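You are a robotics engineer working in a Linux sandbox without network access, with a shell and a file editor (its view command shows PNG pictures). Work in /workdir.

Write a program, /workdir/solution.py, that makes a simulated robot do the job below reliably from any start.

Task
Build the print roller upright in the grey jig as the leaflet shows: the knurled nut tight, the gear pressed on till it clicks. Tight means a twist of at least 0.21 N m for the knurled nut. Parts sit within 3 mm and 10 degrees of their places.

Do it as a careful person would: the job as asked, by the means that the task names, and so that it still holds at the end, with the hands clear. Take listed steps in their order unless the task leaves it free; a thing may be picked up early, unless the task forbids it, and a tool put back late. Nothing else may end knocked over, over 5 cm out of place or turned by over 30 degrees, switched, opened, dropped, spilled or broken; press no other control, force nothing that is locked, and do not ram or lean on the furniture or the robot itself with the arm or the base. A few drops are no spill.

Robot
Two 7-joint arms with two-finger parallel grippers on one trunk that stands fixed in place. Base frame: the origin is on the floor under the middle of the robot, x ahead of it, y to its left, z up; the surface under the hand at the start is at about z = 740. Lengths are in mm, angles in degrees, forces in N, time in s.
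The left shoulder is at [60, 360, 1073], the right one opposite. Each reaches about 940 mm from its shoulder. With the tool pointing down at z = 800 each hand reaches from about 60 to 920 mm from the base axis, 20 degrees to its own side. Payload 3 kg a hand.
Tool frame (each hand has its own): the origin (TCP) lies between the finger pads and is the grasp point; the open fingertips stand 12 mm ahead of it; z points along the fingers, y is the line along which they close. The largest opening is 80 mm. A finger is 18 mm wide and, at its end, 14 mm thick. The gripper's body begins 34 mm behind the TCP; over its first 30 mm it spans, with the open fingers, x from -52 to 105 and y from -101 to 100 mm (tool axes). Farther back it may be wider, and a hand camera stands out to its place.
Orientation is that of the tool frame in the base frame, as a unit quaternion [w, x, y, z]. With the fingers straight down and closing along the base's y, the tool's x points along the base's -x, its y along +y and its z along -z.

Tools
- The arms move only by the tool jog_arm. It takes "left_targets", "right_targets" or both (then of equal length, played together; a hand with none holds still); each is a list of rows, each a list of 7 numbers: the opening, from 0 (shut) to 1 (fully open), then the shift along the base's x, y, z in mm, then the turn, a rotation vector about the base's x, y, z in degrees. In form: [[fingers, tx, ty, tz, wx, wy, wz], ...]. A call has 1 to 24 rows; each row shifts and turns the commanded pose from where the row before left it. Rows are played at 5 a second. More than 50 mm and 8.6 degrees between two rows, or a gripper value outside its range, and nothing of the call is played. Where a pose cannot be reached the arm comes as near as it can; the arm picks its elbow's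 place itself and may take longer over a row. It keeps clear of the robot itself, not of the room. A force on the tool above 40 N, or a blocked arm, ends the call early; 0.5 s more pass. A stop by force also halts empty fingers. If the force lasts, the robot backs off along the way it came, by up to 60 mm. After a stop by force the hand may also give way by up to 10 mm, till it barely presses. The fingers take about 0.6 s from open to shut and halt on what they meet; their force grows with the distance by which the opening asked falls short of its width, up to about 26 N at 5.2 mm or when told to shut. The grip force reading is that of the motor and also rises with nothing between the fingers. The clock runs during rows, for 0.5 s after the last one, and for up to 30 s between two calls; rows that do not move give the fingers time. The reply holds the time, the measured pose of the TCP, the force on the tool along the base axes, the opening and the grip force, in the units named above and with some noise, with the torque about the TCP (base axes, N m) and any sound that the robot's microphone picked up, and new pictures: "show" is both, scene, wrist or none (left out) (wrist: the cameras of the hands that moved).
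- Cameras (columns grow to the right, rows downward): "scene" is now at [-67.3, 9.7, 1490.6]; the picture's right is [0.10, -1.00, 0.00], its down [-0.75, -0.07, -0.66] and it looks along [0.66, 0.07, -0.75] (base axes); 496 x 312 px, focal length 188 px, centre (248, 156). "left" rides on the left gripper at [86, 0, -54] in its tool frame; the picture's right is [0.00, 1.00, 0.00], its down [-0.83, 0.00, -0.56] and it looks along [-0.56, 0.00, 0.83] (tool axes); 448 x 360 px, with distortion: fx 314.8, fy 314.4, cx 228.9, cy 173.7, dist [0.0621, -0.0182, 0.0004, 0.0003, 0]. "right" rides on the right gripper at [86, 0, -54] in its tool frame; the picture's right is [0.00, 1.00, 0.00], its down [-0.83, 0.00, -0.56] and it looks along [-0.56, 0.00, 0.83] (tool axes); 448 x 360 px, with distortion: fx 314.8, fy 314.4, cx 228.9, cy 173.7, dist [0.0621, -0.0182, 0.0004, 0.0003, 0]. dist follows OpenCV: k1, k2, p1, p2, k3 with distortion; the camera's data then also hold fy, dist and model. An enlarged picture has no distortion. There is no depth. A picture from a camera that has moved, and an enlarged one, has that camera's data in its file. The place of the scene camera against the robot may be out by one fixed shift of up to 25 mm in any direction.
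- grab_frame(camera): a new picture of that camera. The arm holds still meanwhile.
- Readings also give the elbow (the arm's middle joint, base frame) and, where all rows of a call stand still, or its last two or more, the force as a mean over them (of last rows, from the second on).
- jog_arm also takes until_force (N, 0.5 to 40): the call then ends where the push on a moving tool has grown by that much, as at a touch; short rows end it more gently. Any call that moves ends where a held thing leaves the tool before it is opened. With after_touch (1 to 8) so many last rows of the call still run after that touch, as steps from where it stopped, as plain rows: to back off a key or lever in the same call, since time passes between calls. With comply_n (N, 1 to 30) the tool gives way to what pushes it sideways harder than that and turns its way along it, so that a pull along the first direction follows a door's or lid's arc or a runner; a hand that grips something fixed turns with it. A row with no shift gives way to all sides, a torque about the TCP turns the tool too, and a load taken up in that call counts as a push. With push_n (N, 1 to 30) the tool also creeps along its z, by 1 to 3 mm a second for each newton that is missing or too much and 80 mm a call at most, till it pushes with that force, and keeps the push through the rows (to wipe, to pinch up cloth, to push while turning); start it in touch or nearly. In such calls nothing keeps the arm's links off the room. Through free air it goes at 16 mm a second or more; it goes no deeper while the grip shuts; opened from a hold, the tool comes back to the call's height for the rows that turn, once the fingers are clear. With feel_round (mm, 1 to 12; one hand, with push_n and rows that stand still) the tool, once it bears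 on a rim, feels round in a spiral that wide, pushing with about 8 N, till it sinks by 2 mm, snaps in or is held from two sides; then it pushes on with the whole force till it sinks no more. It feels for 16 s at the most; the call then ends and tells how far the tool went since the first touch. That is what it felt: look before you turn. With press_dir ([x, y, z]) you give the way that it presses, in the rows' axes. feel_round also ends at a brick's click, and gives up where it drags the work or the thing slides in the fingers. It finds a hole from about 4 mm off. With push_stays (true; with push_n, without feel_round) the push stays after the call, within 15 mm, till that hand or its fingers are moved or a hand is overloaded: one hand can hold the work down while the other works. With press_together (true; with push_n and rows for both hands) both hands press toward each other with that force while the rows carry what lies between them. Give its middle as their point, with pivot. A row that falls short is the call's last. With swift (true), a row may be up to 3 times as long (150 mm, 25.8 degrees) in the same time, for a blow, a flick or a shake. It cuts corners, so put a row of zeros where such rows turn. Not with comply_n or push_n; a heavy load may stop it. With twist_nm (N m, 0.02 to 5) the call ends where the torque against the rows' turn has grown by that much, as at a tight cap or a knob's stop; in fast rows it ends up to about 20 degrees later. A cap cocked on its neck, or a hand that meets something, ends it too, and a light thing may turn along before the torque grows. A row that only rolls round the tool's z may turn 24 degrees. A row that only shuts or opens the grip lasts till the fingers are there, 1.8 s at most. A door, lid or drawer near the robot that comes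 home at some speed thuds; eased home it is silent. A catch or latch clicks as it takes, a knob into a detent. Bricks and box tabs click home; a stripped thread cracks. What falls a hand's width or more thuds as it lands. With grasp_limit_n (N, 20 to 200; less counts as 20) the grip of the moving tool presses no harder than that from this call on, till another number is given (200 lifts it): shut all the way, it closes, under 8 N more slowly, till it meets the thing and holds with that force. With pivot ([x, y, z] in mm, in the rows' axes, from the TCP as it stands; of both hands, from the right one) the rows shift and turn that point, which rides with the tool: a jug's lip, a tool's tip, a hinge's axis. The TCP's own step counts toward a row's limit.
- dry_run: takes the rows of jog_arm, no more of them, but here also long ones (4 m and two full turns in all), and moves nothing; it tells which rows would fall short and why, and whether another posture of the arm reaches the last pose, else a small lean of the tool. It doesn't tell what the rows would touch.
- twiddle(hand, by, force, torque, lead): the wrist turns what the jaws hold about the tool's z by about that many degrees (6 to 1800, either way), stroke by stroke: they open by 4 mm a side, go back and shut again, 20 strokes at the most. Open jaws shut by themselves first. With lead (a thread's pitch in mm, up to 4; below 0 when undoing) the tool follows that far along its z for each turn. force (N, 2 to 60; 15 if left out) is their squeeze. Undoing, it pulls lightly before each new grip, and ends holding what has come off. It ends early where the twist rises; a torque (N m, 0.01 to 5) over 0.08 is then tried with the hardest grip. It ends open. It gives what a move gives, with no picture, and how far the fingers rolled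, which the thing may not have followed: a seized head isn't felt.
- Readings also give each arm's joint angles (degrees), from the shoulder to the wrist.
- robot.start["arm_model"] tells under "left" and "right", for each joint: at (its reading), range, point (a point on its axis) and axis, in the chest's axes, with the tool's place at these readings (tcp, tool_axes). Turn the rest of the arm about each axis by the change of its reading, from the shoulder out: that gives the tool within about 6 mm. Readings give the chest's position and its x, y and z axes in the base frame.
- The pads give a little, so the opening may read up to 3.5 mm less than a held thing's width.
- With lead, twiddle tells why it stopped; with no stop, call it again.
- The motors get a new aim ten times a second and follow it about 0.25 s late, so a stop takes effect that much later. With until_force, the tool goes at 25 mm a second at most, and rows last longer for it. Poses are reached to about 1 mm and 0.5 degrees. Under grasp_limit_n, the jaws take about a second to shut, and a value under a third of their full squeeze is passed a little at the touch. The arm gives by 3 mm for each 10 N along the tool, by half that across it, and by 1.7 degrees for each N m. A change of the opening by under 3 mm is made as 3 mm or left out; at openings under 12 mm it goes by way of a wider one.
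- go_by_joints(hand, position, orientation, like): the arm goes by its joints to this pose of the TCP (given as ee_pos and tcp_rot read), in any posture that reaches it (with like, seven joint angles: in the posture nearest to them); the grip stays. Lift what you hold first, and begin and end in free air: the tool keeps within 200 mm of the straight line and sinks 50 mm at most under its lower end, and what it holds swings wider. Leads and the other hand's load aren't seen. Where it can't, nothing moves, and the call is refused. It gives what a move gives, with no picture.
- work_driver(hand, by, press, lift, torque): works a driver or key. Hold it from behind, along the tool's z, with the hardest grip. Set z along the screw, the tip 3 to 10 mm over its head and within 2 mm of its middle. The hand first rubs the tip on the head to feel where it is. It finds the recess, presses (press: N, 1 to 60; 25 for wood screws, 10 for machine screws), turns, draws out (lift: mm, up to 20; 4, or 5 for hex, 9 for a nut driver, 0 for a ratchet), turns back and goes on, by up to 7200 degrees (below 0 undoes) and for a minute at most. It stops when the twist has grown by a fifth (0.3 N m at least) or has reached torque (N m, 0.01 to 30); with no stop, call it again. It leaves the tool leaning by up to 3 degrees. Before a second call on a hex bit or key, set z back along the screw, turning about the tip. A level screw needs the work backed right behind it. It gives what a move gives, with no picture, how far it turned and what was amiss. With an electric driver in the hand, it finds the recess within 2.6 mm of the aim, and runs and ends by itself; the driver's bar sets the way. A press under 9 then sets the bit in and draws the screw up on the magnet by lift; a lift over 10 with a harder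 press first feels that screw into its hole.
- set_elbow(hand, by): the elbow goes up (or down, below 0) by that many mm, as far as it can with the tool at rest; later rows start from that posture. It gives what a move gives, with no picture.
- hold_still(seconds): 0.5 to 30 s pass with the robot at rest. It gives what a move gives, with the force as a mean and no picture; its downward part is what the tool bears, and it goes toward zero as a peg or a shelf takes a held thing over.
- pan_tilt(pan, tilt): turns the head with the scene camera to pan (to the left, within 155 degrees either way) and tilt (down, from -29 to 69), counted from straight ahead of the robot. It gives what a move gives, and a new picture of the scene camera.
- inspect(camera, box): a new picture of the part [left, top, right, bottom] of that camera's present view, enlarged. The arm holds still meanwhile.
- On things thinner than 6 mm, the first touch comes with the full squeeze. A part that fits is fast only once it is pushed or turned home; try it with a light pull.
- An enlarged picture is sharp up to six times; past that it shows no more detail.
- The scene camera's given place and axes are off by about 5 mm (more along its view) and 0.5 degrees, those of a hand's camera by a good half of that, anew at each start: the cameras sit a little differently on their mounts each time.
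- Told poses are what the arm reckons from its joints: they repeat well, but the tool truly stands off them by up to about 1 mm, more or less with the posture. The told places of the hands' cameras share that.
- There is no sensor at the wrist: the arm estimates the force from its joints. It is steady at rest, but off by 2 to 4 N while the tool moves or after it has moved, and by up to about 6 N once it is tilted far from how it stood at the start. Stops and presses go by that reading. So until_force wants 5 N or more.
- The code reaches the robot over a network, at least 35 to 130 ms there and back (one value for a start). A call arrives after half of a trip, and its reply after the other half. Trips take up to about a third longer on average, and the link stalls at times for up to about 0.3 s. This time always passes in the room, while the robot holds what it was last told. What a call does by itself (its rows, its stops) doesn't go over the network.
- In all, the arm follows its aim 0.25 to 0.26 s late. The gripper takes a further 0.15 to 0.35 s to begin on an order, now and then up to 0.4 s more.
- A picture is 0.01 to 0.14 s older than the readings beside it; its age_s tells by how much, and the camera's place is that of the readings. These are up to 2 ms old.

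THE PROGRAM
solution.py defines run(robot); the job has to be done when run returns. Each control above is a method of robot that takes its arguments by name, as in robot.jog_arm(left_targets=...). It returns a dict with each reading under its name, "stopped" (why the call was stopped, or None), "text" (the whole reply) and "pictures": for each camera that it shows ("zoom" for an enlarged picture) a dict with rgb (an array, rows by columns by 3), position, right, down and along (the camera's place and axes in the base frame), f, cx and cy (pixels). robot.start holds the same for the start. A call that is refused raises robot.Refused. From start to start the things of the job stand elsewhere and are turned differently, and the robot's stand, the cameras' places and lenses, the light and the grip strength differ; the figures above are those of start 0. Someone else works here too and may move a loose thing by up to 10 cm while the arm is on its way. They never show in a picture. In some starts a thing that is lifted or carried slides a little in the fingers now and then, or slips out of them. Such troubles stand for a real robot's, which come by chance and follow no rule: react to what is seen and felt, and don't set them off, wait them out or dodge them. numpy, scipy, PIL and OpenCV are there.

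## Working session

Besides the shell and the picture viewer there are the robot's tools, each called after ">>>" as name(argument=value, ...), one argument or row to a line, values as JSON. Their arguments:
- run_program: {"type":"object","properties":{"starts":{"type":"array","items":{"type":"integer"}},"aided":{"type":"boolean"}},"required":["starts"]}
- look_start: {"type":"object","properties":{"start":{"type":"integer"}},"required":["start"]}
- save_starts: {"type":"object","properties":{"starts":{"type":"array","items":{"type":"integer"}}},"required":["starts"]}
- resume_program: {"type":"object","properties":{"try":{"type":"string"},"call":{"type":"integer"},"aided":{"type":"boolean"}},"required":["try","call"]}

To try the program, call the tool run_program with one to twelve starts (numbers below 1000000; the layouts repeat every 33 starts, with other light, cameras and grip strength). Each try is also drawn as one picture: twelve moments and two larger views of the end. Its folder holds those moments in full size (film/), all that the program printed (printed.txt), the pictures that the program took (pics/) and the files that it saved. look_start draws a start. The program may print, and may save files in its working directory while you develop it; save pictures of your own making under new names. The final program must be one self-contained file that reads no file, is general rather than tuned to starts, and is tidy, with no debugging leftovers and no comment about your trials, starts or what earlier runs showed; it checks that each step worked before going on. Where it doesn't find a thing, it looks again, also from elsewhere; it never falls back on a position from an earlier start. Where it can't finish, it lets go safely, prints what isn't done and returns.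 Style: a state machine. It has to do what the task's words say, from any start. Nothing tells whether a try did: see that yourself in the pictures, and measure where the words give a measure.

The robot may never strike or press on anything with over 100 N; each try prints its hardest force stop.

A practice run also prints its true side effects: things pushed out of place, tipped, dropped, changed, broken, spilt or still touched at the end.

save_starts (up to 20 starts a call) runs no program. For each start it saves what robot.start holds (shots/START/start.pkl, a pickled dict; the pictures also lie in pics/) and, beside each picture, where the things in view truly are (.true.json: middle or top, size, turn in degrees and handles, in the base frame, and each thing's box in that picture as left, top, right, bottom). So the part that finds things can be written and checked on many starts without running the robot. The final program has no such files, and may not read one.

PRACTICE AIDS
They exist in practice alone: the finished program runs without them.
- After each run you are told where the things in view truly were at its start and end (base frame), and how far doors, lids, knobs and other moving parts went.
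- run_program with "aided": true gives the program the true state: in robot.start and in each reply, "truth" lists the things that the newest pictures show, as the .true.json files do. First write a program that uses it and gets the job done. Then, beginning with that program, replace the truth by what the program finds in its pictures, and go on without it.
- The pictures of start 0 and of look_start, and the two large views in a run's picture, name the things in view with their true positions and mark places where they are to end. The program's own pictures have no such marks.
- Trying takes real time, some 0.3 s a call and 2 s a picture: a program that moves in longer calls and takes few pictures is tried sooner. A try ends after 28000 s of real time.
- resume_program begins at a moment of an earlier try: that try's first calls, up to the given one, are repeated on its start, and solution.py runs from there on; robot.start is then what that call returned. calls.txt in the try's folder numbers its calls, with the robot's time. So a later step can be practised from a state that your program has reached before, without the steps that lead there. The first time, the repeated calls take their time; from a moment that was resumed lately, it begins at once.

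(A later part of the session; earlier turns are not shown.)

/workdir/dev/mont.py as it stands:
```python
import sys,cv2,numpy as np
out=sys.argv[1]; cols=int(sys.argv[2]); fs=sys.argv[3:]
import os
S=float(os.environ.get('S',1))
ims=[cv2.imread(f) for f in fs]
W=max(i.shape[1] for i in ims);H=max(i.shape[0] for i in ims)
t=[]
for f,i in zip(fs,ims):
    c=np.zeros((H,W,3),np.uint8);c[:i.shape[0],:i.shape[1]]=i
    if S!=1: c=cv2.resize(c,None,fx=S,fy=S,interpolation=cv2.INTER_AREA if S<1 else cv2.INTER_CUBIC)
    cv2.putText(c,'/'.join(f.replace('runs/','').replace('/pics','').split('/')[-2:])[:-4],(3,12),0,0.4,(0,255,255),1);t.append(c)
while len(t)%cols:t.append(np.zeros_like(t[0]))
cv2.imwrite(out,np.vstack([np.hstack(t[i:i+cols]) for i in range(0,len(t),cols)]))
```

View /workdir/dev/a.png

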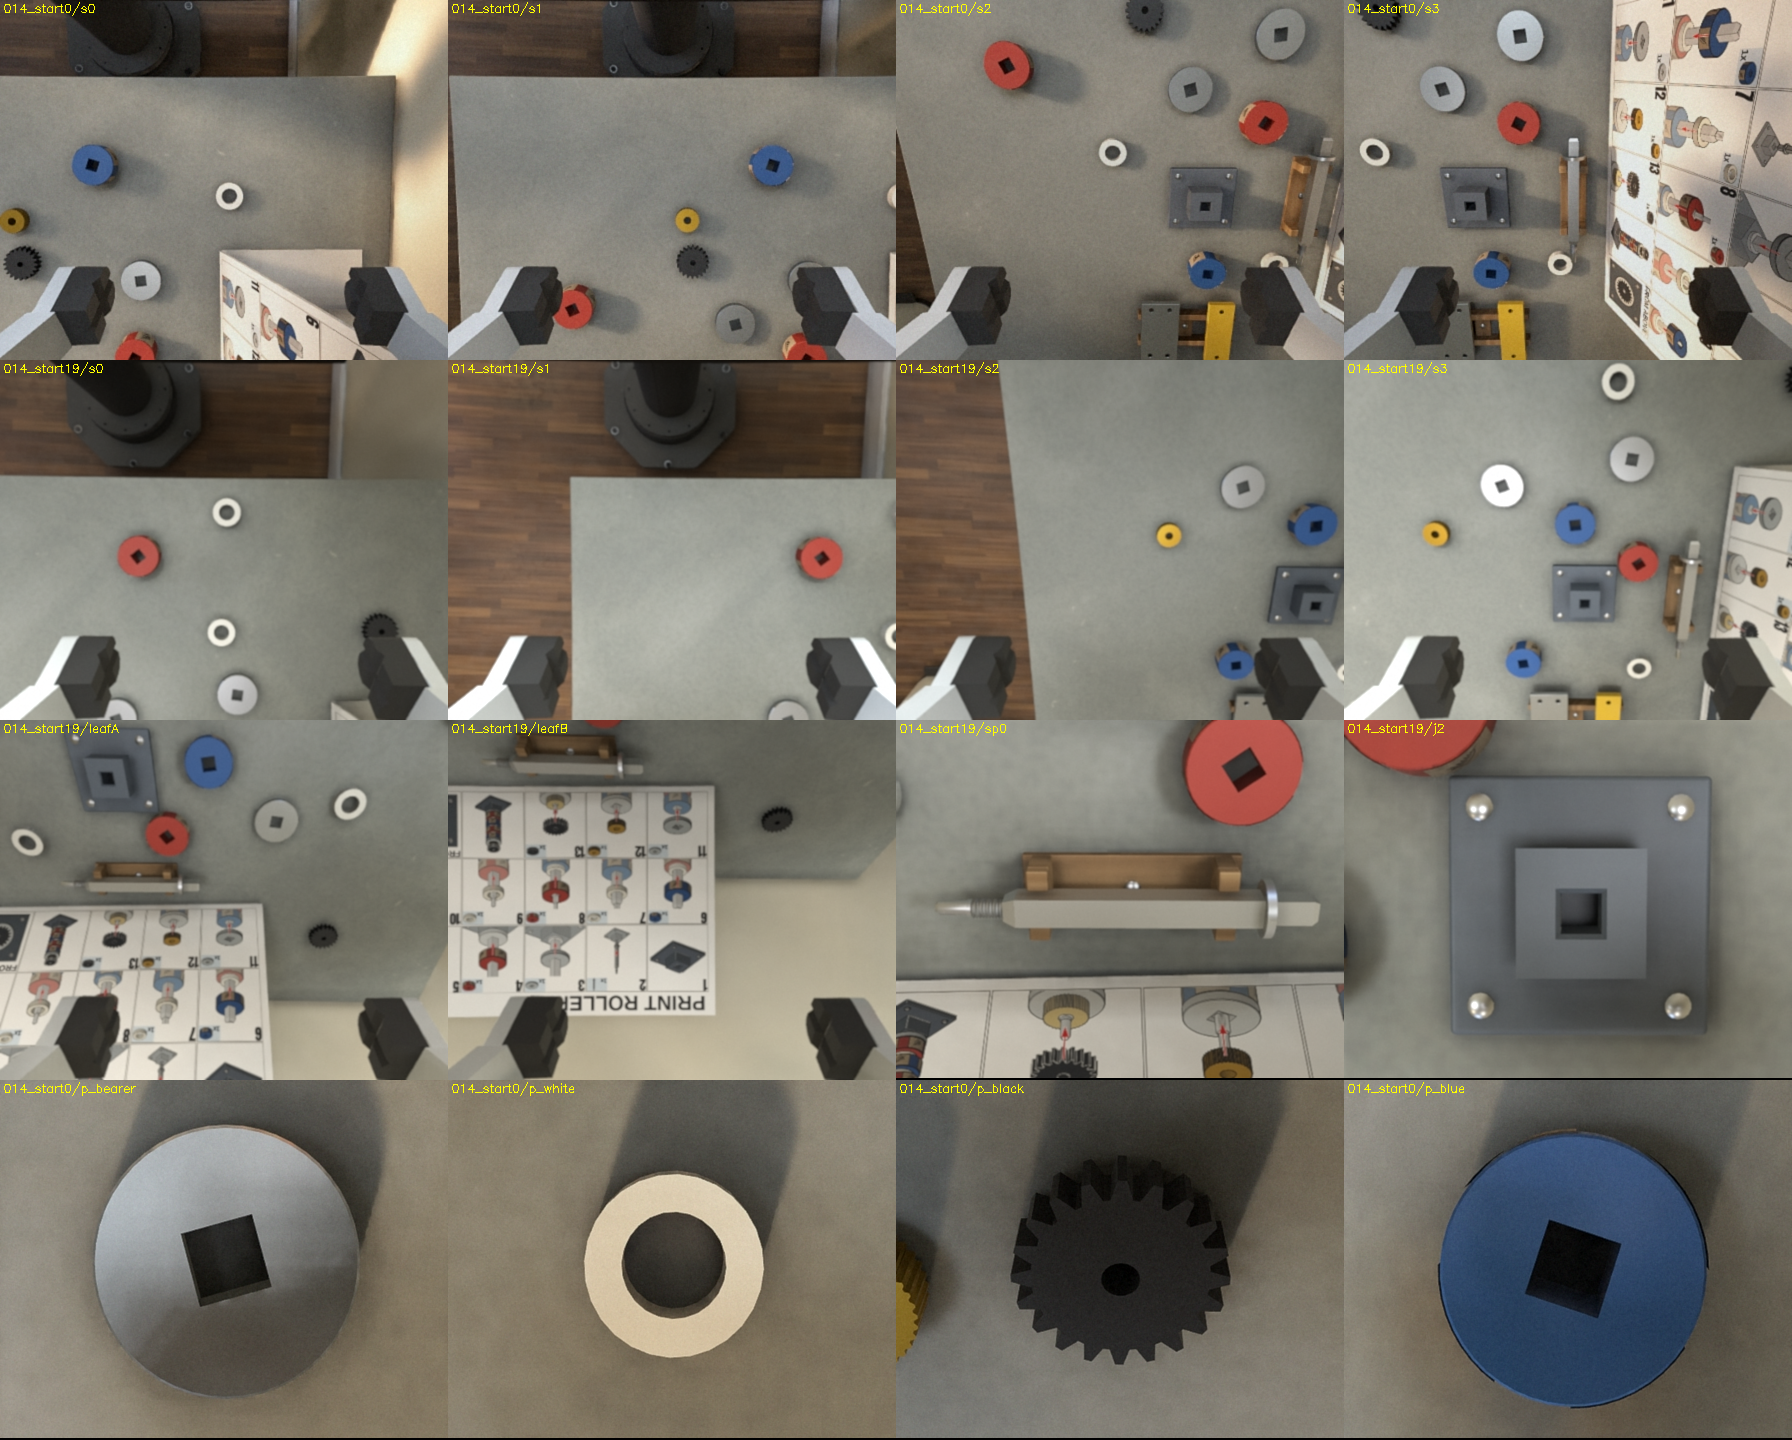

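>>> run_program(
  starts=[1,2,4,5,6,8,11,13,16,25,27,31],
  aided=true,
)

```text
start 1: the program ran to its end; ended at 64 s after 73 calls; force stops 0; side effects: none; picture: runs/015_start1/film.png
truly, at the start (base frame, mm): square spindle middle [713.0, 320.0, 769.0], turned 0.0 degrees; bearer disc middle [403.0, 371.0, 744.0], turned 60.0 degrees; red print ring middle [439.0, 282.0, 750.0], turned 109.0 degrees; white spacer middle [615.0, 193.0, 744.0], turned -163.0 degrees; blue print ring middle [425.0, 114.0, 750.0], turned -42.0 degrees; white spacer middle [317.0, 152.0, 744.0], turned -136.0 degrees; red print ring middle [875.0, 23.0, 750.0], turned 48.0 degrees; white spacer middle [802.0, 140.0, 744.0], turned -136.0 degrees; blue print ring middle [520.0, 238.0, 750.0], turned 160.0 degrees; bearer disc middle [635.0, -14.0, 744.0], turned 102.0 degrees; knurled nut middle [501.0, 69.0, 746.0], turned 13.0 degrees; black drive gear middle [286.0, 221.0, 745.0], turned -22.0 degrees; leaflet middle [732.0, 467.0, 873.0], turned 4.0 degrees
truly, at the end (base frame, mm): square spindle middle [713.0, 320.0, 769.0], turned 0.0 degrees; bearer disc middle [403.0, 371.0, 744.0], turned 60.0 degrees; red print ring middle [439.0, 282.0, 750.0], turned 109.0 degrees; white spacer middle [615.0, 193.0, 744.0], turned -163.0 degrees; blue print ring middle [425.0, 114.0, 750.0], turned -42.0 degrees; white spacer middle [317.0, 152.0, 744.0], turned -136.0 degrees; red print ring middle [875.0, 23.0, 750.0], turned 48.0 degrees; blue print ring middle [520.0, 238.0, 750.0], turned 160.0 degrees; bearer disc middle [635.0, -14.0, 744.0], turned 102.0 degrees; knurled nut middle [501.0, 69.0, 746.0], turned 13.0 degrees; black drive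 gear middle [286.0, 221.0, 745.0], turned -22.0 degrees

start 2: the program ran to its end; ended at 60 s after 73 calls; force stops 0; side effects: none; picture: runs/015_start2/film.png
truly, at the start (base frame, mm): square spindle middle [713.0, 270.0, 769.0], turned 0.0 degrees; bearer disc middle [504.0, 57.0, 744.0], turned -8.0 degrees; red print ring middle [441.0, -48.0, 750.0], turned -29.0 degrees; white spacer middle [359.0, -51.0, 744.0], turned 65.0 degrees; blue print ring middle [805.0, 66.0, 750.0], turned 92.0 degrees; white spacer middle [571.0, 63.0, 744.0], turned 106.0 degrees; red print ring middle [822.0, -105.0, 750.0], turned 176.0 degrees; white spacer middle [884.0, 281.0, 744.0], turned -135.0 degrees; blue print ring middle [625.0, -78.0, 750.0], turned 10.0 degrees; bearer disc middle [488.0, 233.0, 744.0], turned 8.0 degrees; knurled nut middle [290.0, 156.0, 746.0], turned 14.0 degrees; black drive gear middle [363.0, 232.0, 745.0], turned -33.0 degrees; leaflet middle [601.0, 421.0, 873.0], turned -1.0 degrees
truly, at the end (base frame, mm): square spindle middle [713.0, 270.0, 769.0], turned 0.0 degrees; red print ring middle [441.0, -48.0, 750.0], turned -29.0 degrees; white spacer middle [359.0, -51.0, 744.0], turned 65.0 degrees; red print ring middle [822.0, -105.0, 750.0], turned 176.0 degrees; white spacer middle [884.0, 281.0, 744.0], turned -135.0 degrees; blue print ring middle [625.0, -78.0, 750.0], turned 10.0 degrees; bearer disc middle [488.0, 233.0, 744.0], turned 8.0 degrees; knurled nut middle [290.0, 156.0, 746.0], turned 14.0 degrees; black drive gear middle [363.0, 232.0, 745.0], turned -33.0 degrees; feed table middle [937.0, 83.0, 757.0], turned 0.0 degrees; yellow delivery plate middle [937.0, 175.0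, 758.0], turned 0.0 degrees
('move [625. -78. 830.]', 'left') None ['left hand out of reach, approached as far as the arm can: row 7 (row 7: the arm is stretched; short by 10.0 mm and 0.0 degrees)']

start 4: the program ran to its end; ended at 68 s after 77 calls; force stops 0; side effects: none; picture: runs/015_start4/film.png
truly, at the start (base frame, mm): square spindle middle [713.0, 320.0, 769.0], turned 0.0 degrees; bearer disc middle [489.0, 127.0, 744.0], turned 69.0 degrees; red print ring middle [384.0, 183.0, 750.0], turned -166.0 degrees; white spacer middle [314.0, 168.0, 744.0], turned 158.0 degrees; blue print ring middle [607.0, 243.0, 750.0], turned -23.0 degrees; white spacer middle [355.0, 256.0, 744.0], turned -36.0 degrees; red print ring middle [733.0, 55.0, 750.0], turned -104.0 degrees; white spacer middle [833.0, 230.0, 744.0], turned 29.0 degrees; blue print ring middle [649.0, -2.0, 750.0], turned -39.0 degrees; bearer disc middle [503.0, 23.0, 744.0], turned -111.0 degrees; knurled nut middle [610.0, 125.0, 746.0], turned 102.0 degrees; black drive gear middle [484.0, 243.0, 745.0], turned 110.0 degrees; leaflet middle [664.0, 457.0, 873.0], turned 1.0 degrees
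truly, at the end (base frame, mm): square spindle middle [713.0, 320.0, 769.0], turned 0.0 degrees; bearer disc middle [489.0, 127.0, 744.0], turned 69.0 degrees; red print ring middle [384.0, 183.0, 750.0], turned -166.0 degrees; white spacer middle [314.0, 168.0, 744.0], turned 158.0 degrees; blue print ring middle [607.0, 243.0, 750.0], turned -23.0 degrees; white spacer middle [355.0, 256.0, 744.0], turned -36.0 degrees; red print ring middle [733.0, 55.0, 750.0], turned -104.0 degrees; white spacer middle [833.0, 230.0, 744.0], turned 29.0 degrees; blue print ring middle [649.0, -2.0, 750.0], turned -39.0 degrees; bearer disc middle [503.0, 23.0, 744.0], turned -111.0 degrees; black drive gear middle [484.0, 243.0, 745.0], turned 110.0 degrees; leaflet middle [664.0, 457.0, 873.0], turned 1.0 degrees
('move [733.  55. 830.]', 'left') None ['left hand out of reach, approached as far as the arm can: row 6 (row 6: the arm is stretched; short by 5.0 mm and 0.0 degrees)']

start 5: the program ran to its end; ended at 59 s after 69 calls; force stops 0; side effects: none; picture: runs/015_start5/film.png
truly, at the start (base frame, mm): square spindle middle [763.0, 270.0, 769.0], turned 0.0 degrees; bearer disc middle [726.0, 48.0, 744.0], turned -86.0 degrees; red print ring middle [766.0, -38.0, 750.0], turned 11.0 degrees; white spacer middle [495.0, 206.0, 744.0], turned 24.0 degrees; blue print ring middle [642.0, 103.0, 750.0], turned -15.0 degrees; white spacer middle [632.0, 269.0, 744.0], turned 94.0 degrees; red print ring middle [885.0, 171.0, 750.0], turned -100.0 degrees; white spacer middle [811.0, 36.0, 744.0], turned -85.0 degrees; blue print ring middle [882.0, 50.0, 750.0], turned 65.0 degrees; bearer disc middle [677.0, -51.0, 744.0], turned -174.0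 degrees; knurled nut middle [402.0, 210.0, 746.0], turned -70.0 degrees; black drive gear middle [477.0, -93.0, 745.0], turned -43.0 degrees; leaflet middle [759.0, 409.0, 873.0], turned -2.0 degrees
truly, at the end (base frame, mm): square spindle middle [763.0, 270.0, 769.0], turned 0.0 degrees; red print ring middle [766.0, -38.0, 750.0], turned 11.0 degrees; white spacer middle [495.0, 206.0, 744.0], turned 24.0 degrees; blue print ring middle [642.0, 103.0, 750.0], turned -15.0 degrees; white spacer middle [632.0, 269.0, 744.0], turned 94.0 degrees; red print ring middle [885.0, 171.0, 750.0], turned -100.0 degrees; bearer disc middle [677.0, -51.0, 744.0], turned -174.0 degrees; knurled nut middle [402.0, 210.0, 746.0], turned -70.0 degrees; black drive gear middle [477.0, -93.0, 745.0], turned -43.0 degrees

start 6: the program ran to its end; ended at 69 s after 73 calls; force stops 0; side effects: none; picture: runs/015_start6/film.png
truly, at the start (base frame, mm): square spindle middle [713.0, 320.0, 769.0], turned 0.0 degrees; bearer disc middle [326.0, -29.0, 744.0], turned 166.0 degrees; red print ring middle [519.0, 116.0, 750.0], turned 150.0 degrees; white spacer middle [478.0, 409.0, 744.0], turned 60.0 degrees; blue print ring middle [418.0, 57.0, 750.0], turned -48.0 degrees; white spacer middle [666.0, 36.0, 744.0], turned 1.0 degrees; red print ring middle [943.0, 306.0, 750.0], turned -111.0 degrees; white spacer middle [834.0, 188.0, 744.0], turned -11.0 degrees; blue print ring middle [825.0, 109.0, 750.0], turned 138.0 degrees; bearer disc middle [389.0, 173.0, 744.0], turned -85.0 degrees; knurled nut middle [748.0, 6.0, 746.0], turned 12.0 degrees; black drive gear middle [625.0, 257.0, 745.0], turned 108.0 degrees; leaflet middle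 [759.0, 475.0, 873.0], turned -2.0 degrees
truly, at the end (base frame, mm): square spindle middle [713.0, 320.0, 769.0], turned 0.0 degrees; bearer disc middle [326.0, -29.0, 744.0], turned 166.0 degrees; red print ring middle [519.0, 116.0, 750.0], turned 150.0 degrees; white spacer middle [478.0, 409.0, 744.0], turned 60.0 degrees; blue print ring middle [418.0, 57.0, 750.0], turned -48.0 degrees; white spacer middle [666.0, 36.0, 744.0], turned 1.0 degrees; red print ring middle [943.0, 306.0, 750.0], turned -111.0 degrees; white spacer middle [834.0, 188.0, 744.0], turned -11.0 degrees; blue print ring middle [825.0, 109.0, 750.0], turned 138.0 degrees; bearer disc middle [389.0, 173.0, 744.0], turned -85.0 degrees; black drive gear middle [625.0, 257.0, 745.0], turned 108.0 degrees; yellow delivery plate middle [937.0, 225.0, 758.0], turned 0.0 degrees; low bronze bearing middle [1037.0, 90.0, 749.0], turned -3.0 degrees; low bronze bearing middle [1091.0, 90.0, 749.0], turned 4.0 degrees; leaflet middle [759.0, 475.0, 873.0], turned -2.0 degrees

start 8: the program ran to its end; ended at 64 s after 73 calls; force stops 0; side effects: none; picture: runs/015_start8/film.png
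truly, at the start (base frame, mm): square spindle middle [763.0, 270.0, 769.0], turned 0.0 degrees; bearer disc middle [735.0, -65.0, 744.0], turned -75.0 degrees; red print ring middle [375.0, -106.0, 750.0], turned 57.0 degrees; white spacer middle [615.0, 249.0, 744.0], turned -179.0 degrees; blue print ring middle [354.0, 105.0, 750.0], turned -49.0 degrees; white spacer middle [510.0, 308.0, 744.0], turned -100.0 degrees; red print ring middle [625.0, 80.0, 750.0], turned -107.0 degrees; white spacer middle [885.0, 71.0, 744.0], turned -172.0 degrees; blue print ring middle [595.0, -47.0, 750.0], turned 104.0 degrees; bearer disc middle [462.0, -80.0, 744.0], turned -16.0 degrees; knurled nut middle [669.0, 270.0, 746.0], turned -68.0 degrees; black drive gear middle [499.0, 137.0, 745.0], turned -64.0 degrees; leaflet middle [817.0, 425.0, 873.0], turned 2.0 degrees
truly, at the end (base frame, mm): square spindle middle [763.0, 270.0, 769.0], turned 0.0 degrees; bearer disc middle [735.0, -65.0, 744.0], turned -75.0 degrees; red print ring middle [375.0, -106.0, 750.0], turned 57.0 degrees; white spacer middle [615.0, 249.0, 744.0], turned -179.0 degrees; blue print ring middle [354.0, 105.0, 750.0], turned -49.0 degrees; white spacer middle [510.0, 308.0, 744.0], turned -100.0 degrees; red print ring middle [625.0, 80.0, 750.0], turned -107.0 degrees; white spacer middle [885.0, 71.0, 744.0], turned -172.0 degrees; blue print ring middle [595.0, -47.0, 750.0], turned 104.0 degrees; bearer disc middle [462.0, -80.0, 744.0], turned -16.0 degrees; knurled nut middle [669.0, 270.0, 746.0], turned -68.0 degrees; black drive gear middle [499.0, 137.0, 745.0], turned -64.0 degrees; leaflet middle [817.0, 425.0, 873.0], turned 2.0 degrees

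start 11: the program ran to its end; ended at 59 s after 69 calls; force stops 0; side effects: none; picture: runs/015_start11/film.png
truly, at the start (base frame, mm): square spindle middle [763.0, 370.0, 769.0], turned 0.0 degrees; bearer disc middle [407.0, 160.0, 744.0], turned -39.0 degrees; red print ring middle [482.0, 437.0, 750.0], turned -128.0 degrees; white spacer middle [484.0, -52.0, 744.0], turned -29.0 degrees; blue print ring middle [651.0, 219.0, 750.0], turned 1.0 degrees; white spacer middle [717.0, 65.0, 744.0], turned -178.0 degrees; red print ring middle [792.0, 94.0, 750.0], turned -28.0 degrees; white spacer middle [886.0, 272.0, 744.0], turned 74.0 degrees; blue print ring middle [617.0, 57.0, 750.0], turned 5.0 degrees; bearer disc middle [660.0, 296.0, 744.0], turned 0.0 degrees; knurled nut middle [471.0, 320.0, 746.0], turned 101.0 degrees; black drive gear middle [342.0, 394.0, 745.0], turned -99.0 degrees; leaflet middle [830.0, 527.0, 873.0], turned 1.0 degrees
truly, at the end (base frame, mm): square spindle middle [763.0, 370.0, 769.0], turned 0.0 degrees; bearer disc middle [407.0, 160.0, 744.0], turned -39.0 degrees; red print ring middle [482.0, 437.0, 750.0], turned -128.0 degrees; white spacer middle [484.0, -52.0, 744.0], turned -29.0 degrees; blue print ring middle [651.0, 219.0, 750.0], turned 1.0 degrees; white spacer middle [717.0, 65.0, 744.0], turned -178.0 degrees; white spacer middle [886.0, 272.0, 744.0], turned 74.0 degrees; blue print ring middle [617.0, 57.0, 750.0], turned 5.0 degrees; bearer disc middle [660.0, 296.0, 744.0], turned 0.0 degrees; knurled nut middle [471.0, 320.0, 746.0], turned 101.0 degrees; black drive gear middle [342.0, 394.0, 745.0], turned -99.0 degrees; yellow delivery plate middle [987.0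, 275.0, 758.0], turned 0.0 degrees; leaflet middle [830.0, 527.0, 873.0], turned 1.0 degrees

start 13: the program ran to its end; ended at 64 s after 69 calls; force stops 0; side effects: none; picture: runs/015_start13/film.png
truly, at the start (base frame, mm): square spindle middle [763.0, 270.0, 769.0], turned 0.0 degrees; bearer disc middle [441.0, 42.0, 744.0], turned -28.0 degrees; red print ring middle [852.0, -73.0, 750.0], turned -101.0 degrees; white spacer middle [513.0, 314.0, 744.0], turned -117.0 degrees; blue print ring middle [492.0, 142.0, 750.0], turned -174.0 degrees; white spacer middle [686.0, 80.0, 744.0], turned 26.0 degrees; red print ring middle [843.0, 59.0, 750.0], turned -122.0 degrees; white spacer middle [907.0, 155.0, 744.0], turned 89.0 degrees; blue print ring middle [606.0, 152.0, 750.0], turned 51.0 degrees; bearer disc middle [390.0, 183.0, 744.0], turned 163.0 degrees; knurled nut middle [424.0, 316.0, 746.0], turned -50.0 degrees; black drive gear middle [569.0, 235.0, 745.0], turned 1.0 degrees; leaflet middle [778.0, 432.0, 873.0], turned 0.0 degrees
truly, at the end (base frame, mm): square spindle middle [763.0, 270.0, 769.0], turned 0.0 degrees; bearer disc middle [441.0, 42.0, 744.0], turned -28.0 degrees; red print ring middle [852.0, -73.0, 750.0], turned -101.0 degrees; white spacer middle [513.0, 314.0, 744.0], turned -117.0 degrees; blue print ring middle [492.0, 142.0, 750.0], turned -174.0 degrees; white spacer middle [686.0, 80.0, 744.0], turned 26.0 degrees; white spacer middle [907.0, 155.0, 744.0], turned 89.0 degrees; blue print ring middle [606.0, 152.0, 750.0], turned 51.0 degrees; bearer disc middle [390.0, 183.0, 744.0], turned 163.0 degrees; knurled nut middle [424.0, 316.0, 746.0], turned -50.0 degrees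; black drive gear middle [569.0, 235.0, 745.0], turned 1.0 degrees; feed table middle [987.0, 83.0, 757.0], turned 0.0 degrees; yellow delivery plate middle [987.0, 175.0, 758.0], turned 0.0 degrees; leaflet middle [778.0, 432.0, 873.0], turned 0.0 degrees

start 16: the program ran to its end; ended at 70 s after 77 calls; force stops 0; side effects: none; picture: runs/015_start16/film.png
truly, at the start (base frame, mm): square spindle middle [713.0, 370.0, 769.0], turned 0.0 degrees; bearer disc middle [466.0, 207.0, 744.0], turned 131.0 degrees; red print ring middle [553.0, 296.0, 750.0], turned -82.0 degrees; white spacer middle [399.0, 391.0, 744.0], turned -131.0 degrees; blue print ring middle [395.0, 24.0, 750.0], turned -12.0 degrees; white spacer middle [758.0, 138.0, 744.0], turned 80.0 degrees; red print ring middle [816.0, 219.0, 750.0], turned 104.0 degrees; white spacer middle [589.0, 219.0, 744.0], turned 169.0 degrees; blue print ring middle [565.0, 77.0, 750.0], turned 79.0 degrees; bearer disc middle [315.0, 248.0, 744.0], turned 3.0 degrees; knurled nut middle [818.0, 289.0, 746.0], turned -173.0 degrees; black drive gear middle [686.0, 89.0, 745.0], turned -106.0 degrees; leaflet middle [680.0, 520.0, 873.0], turned 1.0 degrees
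truly, at the end (base frame, mm): square spindle middle [713.0, 370.0, 769.0], turned 0.0 degrees; bearer disc middle [466.0, 207.0, 744.0], turned 131.0 degrees; red print ring middle [553.0, 296.0, 750.0], turned -82.0 degrees; white spacer middle [399.0, 391.0, 744.0], turned -131.0 degrees; blue print ring middle [395.0, 24.0, 750.0], turned -12.0 degrees; white spacer middle [758.0, 138.0, 744.0], turned 80.0 degrees; red print ring middle [816.0, 219.0, 750.0], turned 104.0 degrees; white spacer middle [589.0, 219.0, 744.0], turned 169.0 degrees; blue print ring middle [565.0, 77.0, 750.0], turned 79.0 degrees; bearer disc middle [315.0, 248.0, 744.0], turned 3.0 degrees; knurled nut middle [818.0, 289.0, 746.0], turned -173.0 degrees; black drive gear middle [686.0, 89.0, 745.0], turned -106.0 degrees; feed table middle [937.0, 183.0, 757.0], turned 0.0 degrees; yellow delivery plate middle [937.0, 275.0, 758.0], turned 0.0 degrees; leaflet middle [680.0, 520.0, 873.0], turned 1.0 degrees

start 25: the program ran to its end; ended at 65 s after 73 calls; force stops 0; side effects: none; picture: runs/015_start25/film.png
truly, at the start (base frame, mm): square spindle middle [713.0, 270.0, 769.0], turned 0.0 degrees; bearer disc middle [323.0, 200.0, 744.0], turned 168.0 degrees; red print ring middle [598.0, 19.0, 750.0], turned -34.0 degrees; white spacer middle [614.0, 140.0, 744.0], turned 65.0 degrees; blue print ring middle [808.0, 64.0, 750.0], turned 131.0 degrees; white spacer middle [692.0, 211.0, 744.0], turned -147.0 degrees; red print ring middle [774.0, -27.0, 750.0], turned 63.0 degrees; white spacer middle [559.0, 258.0, 744.0], turned -36.0 degrees; blue print ring middle [819.0, 168.0, 750.0], turned -134.0 degrees; bearer disc middle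 [536.0, 134.0, 744.0], turned -43.0 degrees; knurled nut middle [355.0, -20.0, 746.0], turned -121.0 degrees; black drive gear middle [467.0, 303.0, 745.0], turned 111.0 degrees; leaflet middle [797.0, 402.0, 873.0], turned -1.0 degrees
truly, at the end (base frame, mm): square spindle middle [713.0, 270.0, 769.0], turned 0.0 degrees; bearer disc middle [323.0, 200.0, 744.0], turned 168.0 degrees; white spacer middle [614.0, 140.0, 744.0], turned 65.0 degrees; blue print ring middle [808.0, 64.0, 750.0], turned 131.0 degrees; white spacer middle [692.0, 211.0, 744.0], turned -147.0 degrees; red print ring middle [774.0, -27.0, 750.0], turned 63.0 degrees; white spacer middle [559.0, 258.0, 744.0], turned -36.0 degrees; blue print ring middle [819.0, 168.0, 750.0], turned -134.0 degrees; bearer disc middle [536.0, 134.0, 744.0], turned -43.0 degrees; knurled nut middle [355.0, -20.0, 746.0], turned -121.0 degrees; black drive gear middle [467.0, 303.0, 745.0], turned 111.0 degrees

start 27: the program ran to its end; ended at 66 s after 69 calls; force stops 0; side effects: none; picture: runs/015_start27/film.png
truly, at the start (base frame, mm): square spindle middle [713.0, 320.0, 769.0], turned 0.0 degrees; bearer disc middle [466.0, 67.0, 744.0], turned -111.0 degrees; red print ring middle [316.0, 403.0, 750.0], turned -91.0 degrees; white spacer middle [509.0, 330.0, 744.0], turned 133.0 degrees; blue print ring middle [577.0, 164.0, 750.0], turned 97.0 degrees; white spacer middle [660.0, 260.0, 744.0], turned -48.0 degrees; red print ring middle [838.0, 92.0, 750.0], turned 0.0 degrees; white spacer middle [855.0, 8.0, 744.0], turned 141.0 degrees; blue print ring middle [675.0, 42.0, 750.0], turned -18.0 degrees; bearer disc middle [336.0, 37.0, 744.0],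 turned -6.0 degrees; knurled nut middle [435.0, 448.0, 746.0], turned 116.0 degrees; black drive gear middle [549.0, 241.0, 745.0], turned 32.0 degrees; leaflet middle [715.0, 479.0, 873.0], turned 0.0 degrees
truly, at the end (base frame, mm): square spindle middle [713.0, 320.0, 769.0], turned 0.0 degrees; bearer disc middle [466.0, 67.0, 744.0], turned -111.0 degrees; red print ring middle [316.0, 403.0, 750.0], turned -91.0 degrees; white spacer middle [509.0, 330.0, 744.0], turned 133.0 degrees; blue print ring middle [577.0, 164.0, 750.0], turned 97.0 degrees; white spacer middle [660.0, 260.0, 744.0], turned -48.0 degrees; red print ring middle [838.0, 92.0, 750.0], turned 0.0 degrees; white spacer middle [855.0, 8.0, 744.0], turned 141.0 degrees; blue print ring middle [675.0, 42.0, 750.0], turned -18.0 degrees; bearer disc middle [336.0, 37.0, 744.0], turned -6.0 degrees; knurled nut middle [435.0, 448.0, 746.0], turned 116.0 degrees; black drive gear middle [549.0, 241.0, 745.0], turned 32.0 degrees; leaflet middle [715.0, 479.0, 873.0], turned 0.0 degrees; yellow delivery plate middle [937.0, 225.0, 758.0], turned 0.0 degrees; feed table middle [937.0, 133.0, 757.0], turned 0.0 degrees

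start 31: the program ran to its end; ended at 70 s after 77 calls; force stops 0; side effects: none; picture: runs/015_start31/film.png
truly, at the start (base frame, mm): square spindle middle [763.0, 270.0, 769.0], turned 0.0 degrees; bearer disc middle [620.0, 243.0, 744.0], turned 84.0 degrees; red print ring middle [590.0, -93.0, 750.0], turned -176.0 degrees; white spacer middle [454.0, 40.0, 744.0], turned -175.0 degrees; blue print ring middle [502.0, -51.0, 750.0], turned 76.0 degrees; white spacer middle [753.0, -102.0, 744.0], turned -28.0 degrees; red print ring middle [859.0, -64.0, 750.0], turned 147.0 degrees; white spacer middle [844.0, 195.0, 744.0], turned 123.0 degrees; blue print ring middle [628.0, 154.0, 750.0], turned -179.0 degrees; bearer disc middle [394.0, 284.0, 744.0], turned 55.0 degrees; knurled nut middle [725.0, 68.0, 746.0], turned -6.0 degrees; black drive gear middle [628.0, 78.0, 745.0], turned -119.0 degrees; leaflet middle [756.0, 405.0, 873.0], turned 2.0 degrees
truly, at the end (base frame, mm): square spindle middle [763.0, 270.0, 769.0], turned 0.0 degrees; bearer disc middle [620.0, 243.0, 744.0], turned 84.0 degrees; red print ring middle [590.0, -93.0, 750.0], turned -176.0 degrees; white spacer middle [454.0, 40.0, 744.0], turned -175.0 degrees; blue print ring middle [502.0, -51.0, 750.0], turned 76.0 degrees; white spacer middle [753.0, -102.0, 744.0], turned -28.0 degrees; red print ring middle [859.0, -64.0, 750.0], turned 147.0 degrees; white spacer middle [844.0, 195.0, 744.0], turned 123.0 degrees; blue print ring middle [628.0, 154.0, 750.0], turned -179.0 degrees; bearer disc middle [394.0, 284.0, 744.0], turned 55.0 degrees; black drive gear middle [628.0, 78.0, 745.0], turned -119.0 degrees; leaflet middle [756.0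, 405.0, 873.0], turned 2.0 degrees; feed table middle [987.0, 83.0, 757.0], turned 0.0 degrees; yellow delivery plate middle [987.0, 175.0, 758.0], turned 0.0 degrees
```

```bash
cd /workdir/runs; python3 ../dev/mont.py ../dev/a.png 4 015_*/leafB.png;  python3 ../dev/mont.py ../dev/b.png 4 015_*/s3.png
```

```text
(no output)
```

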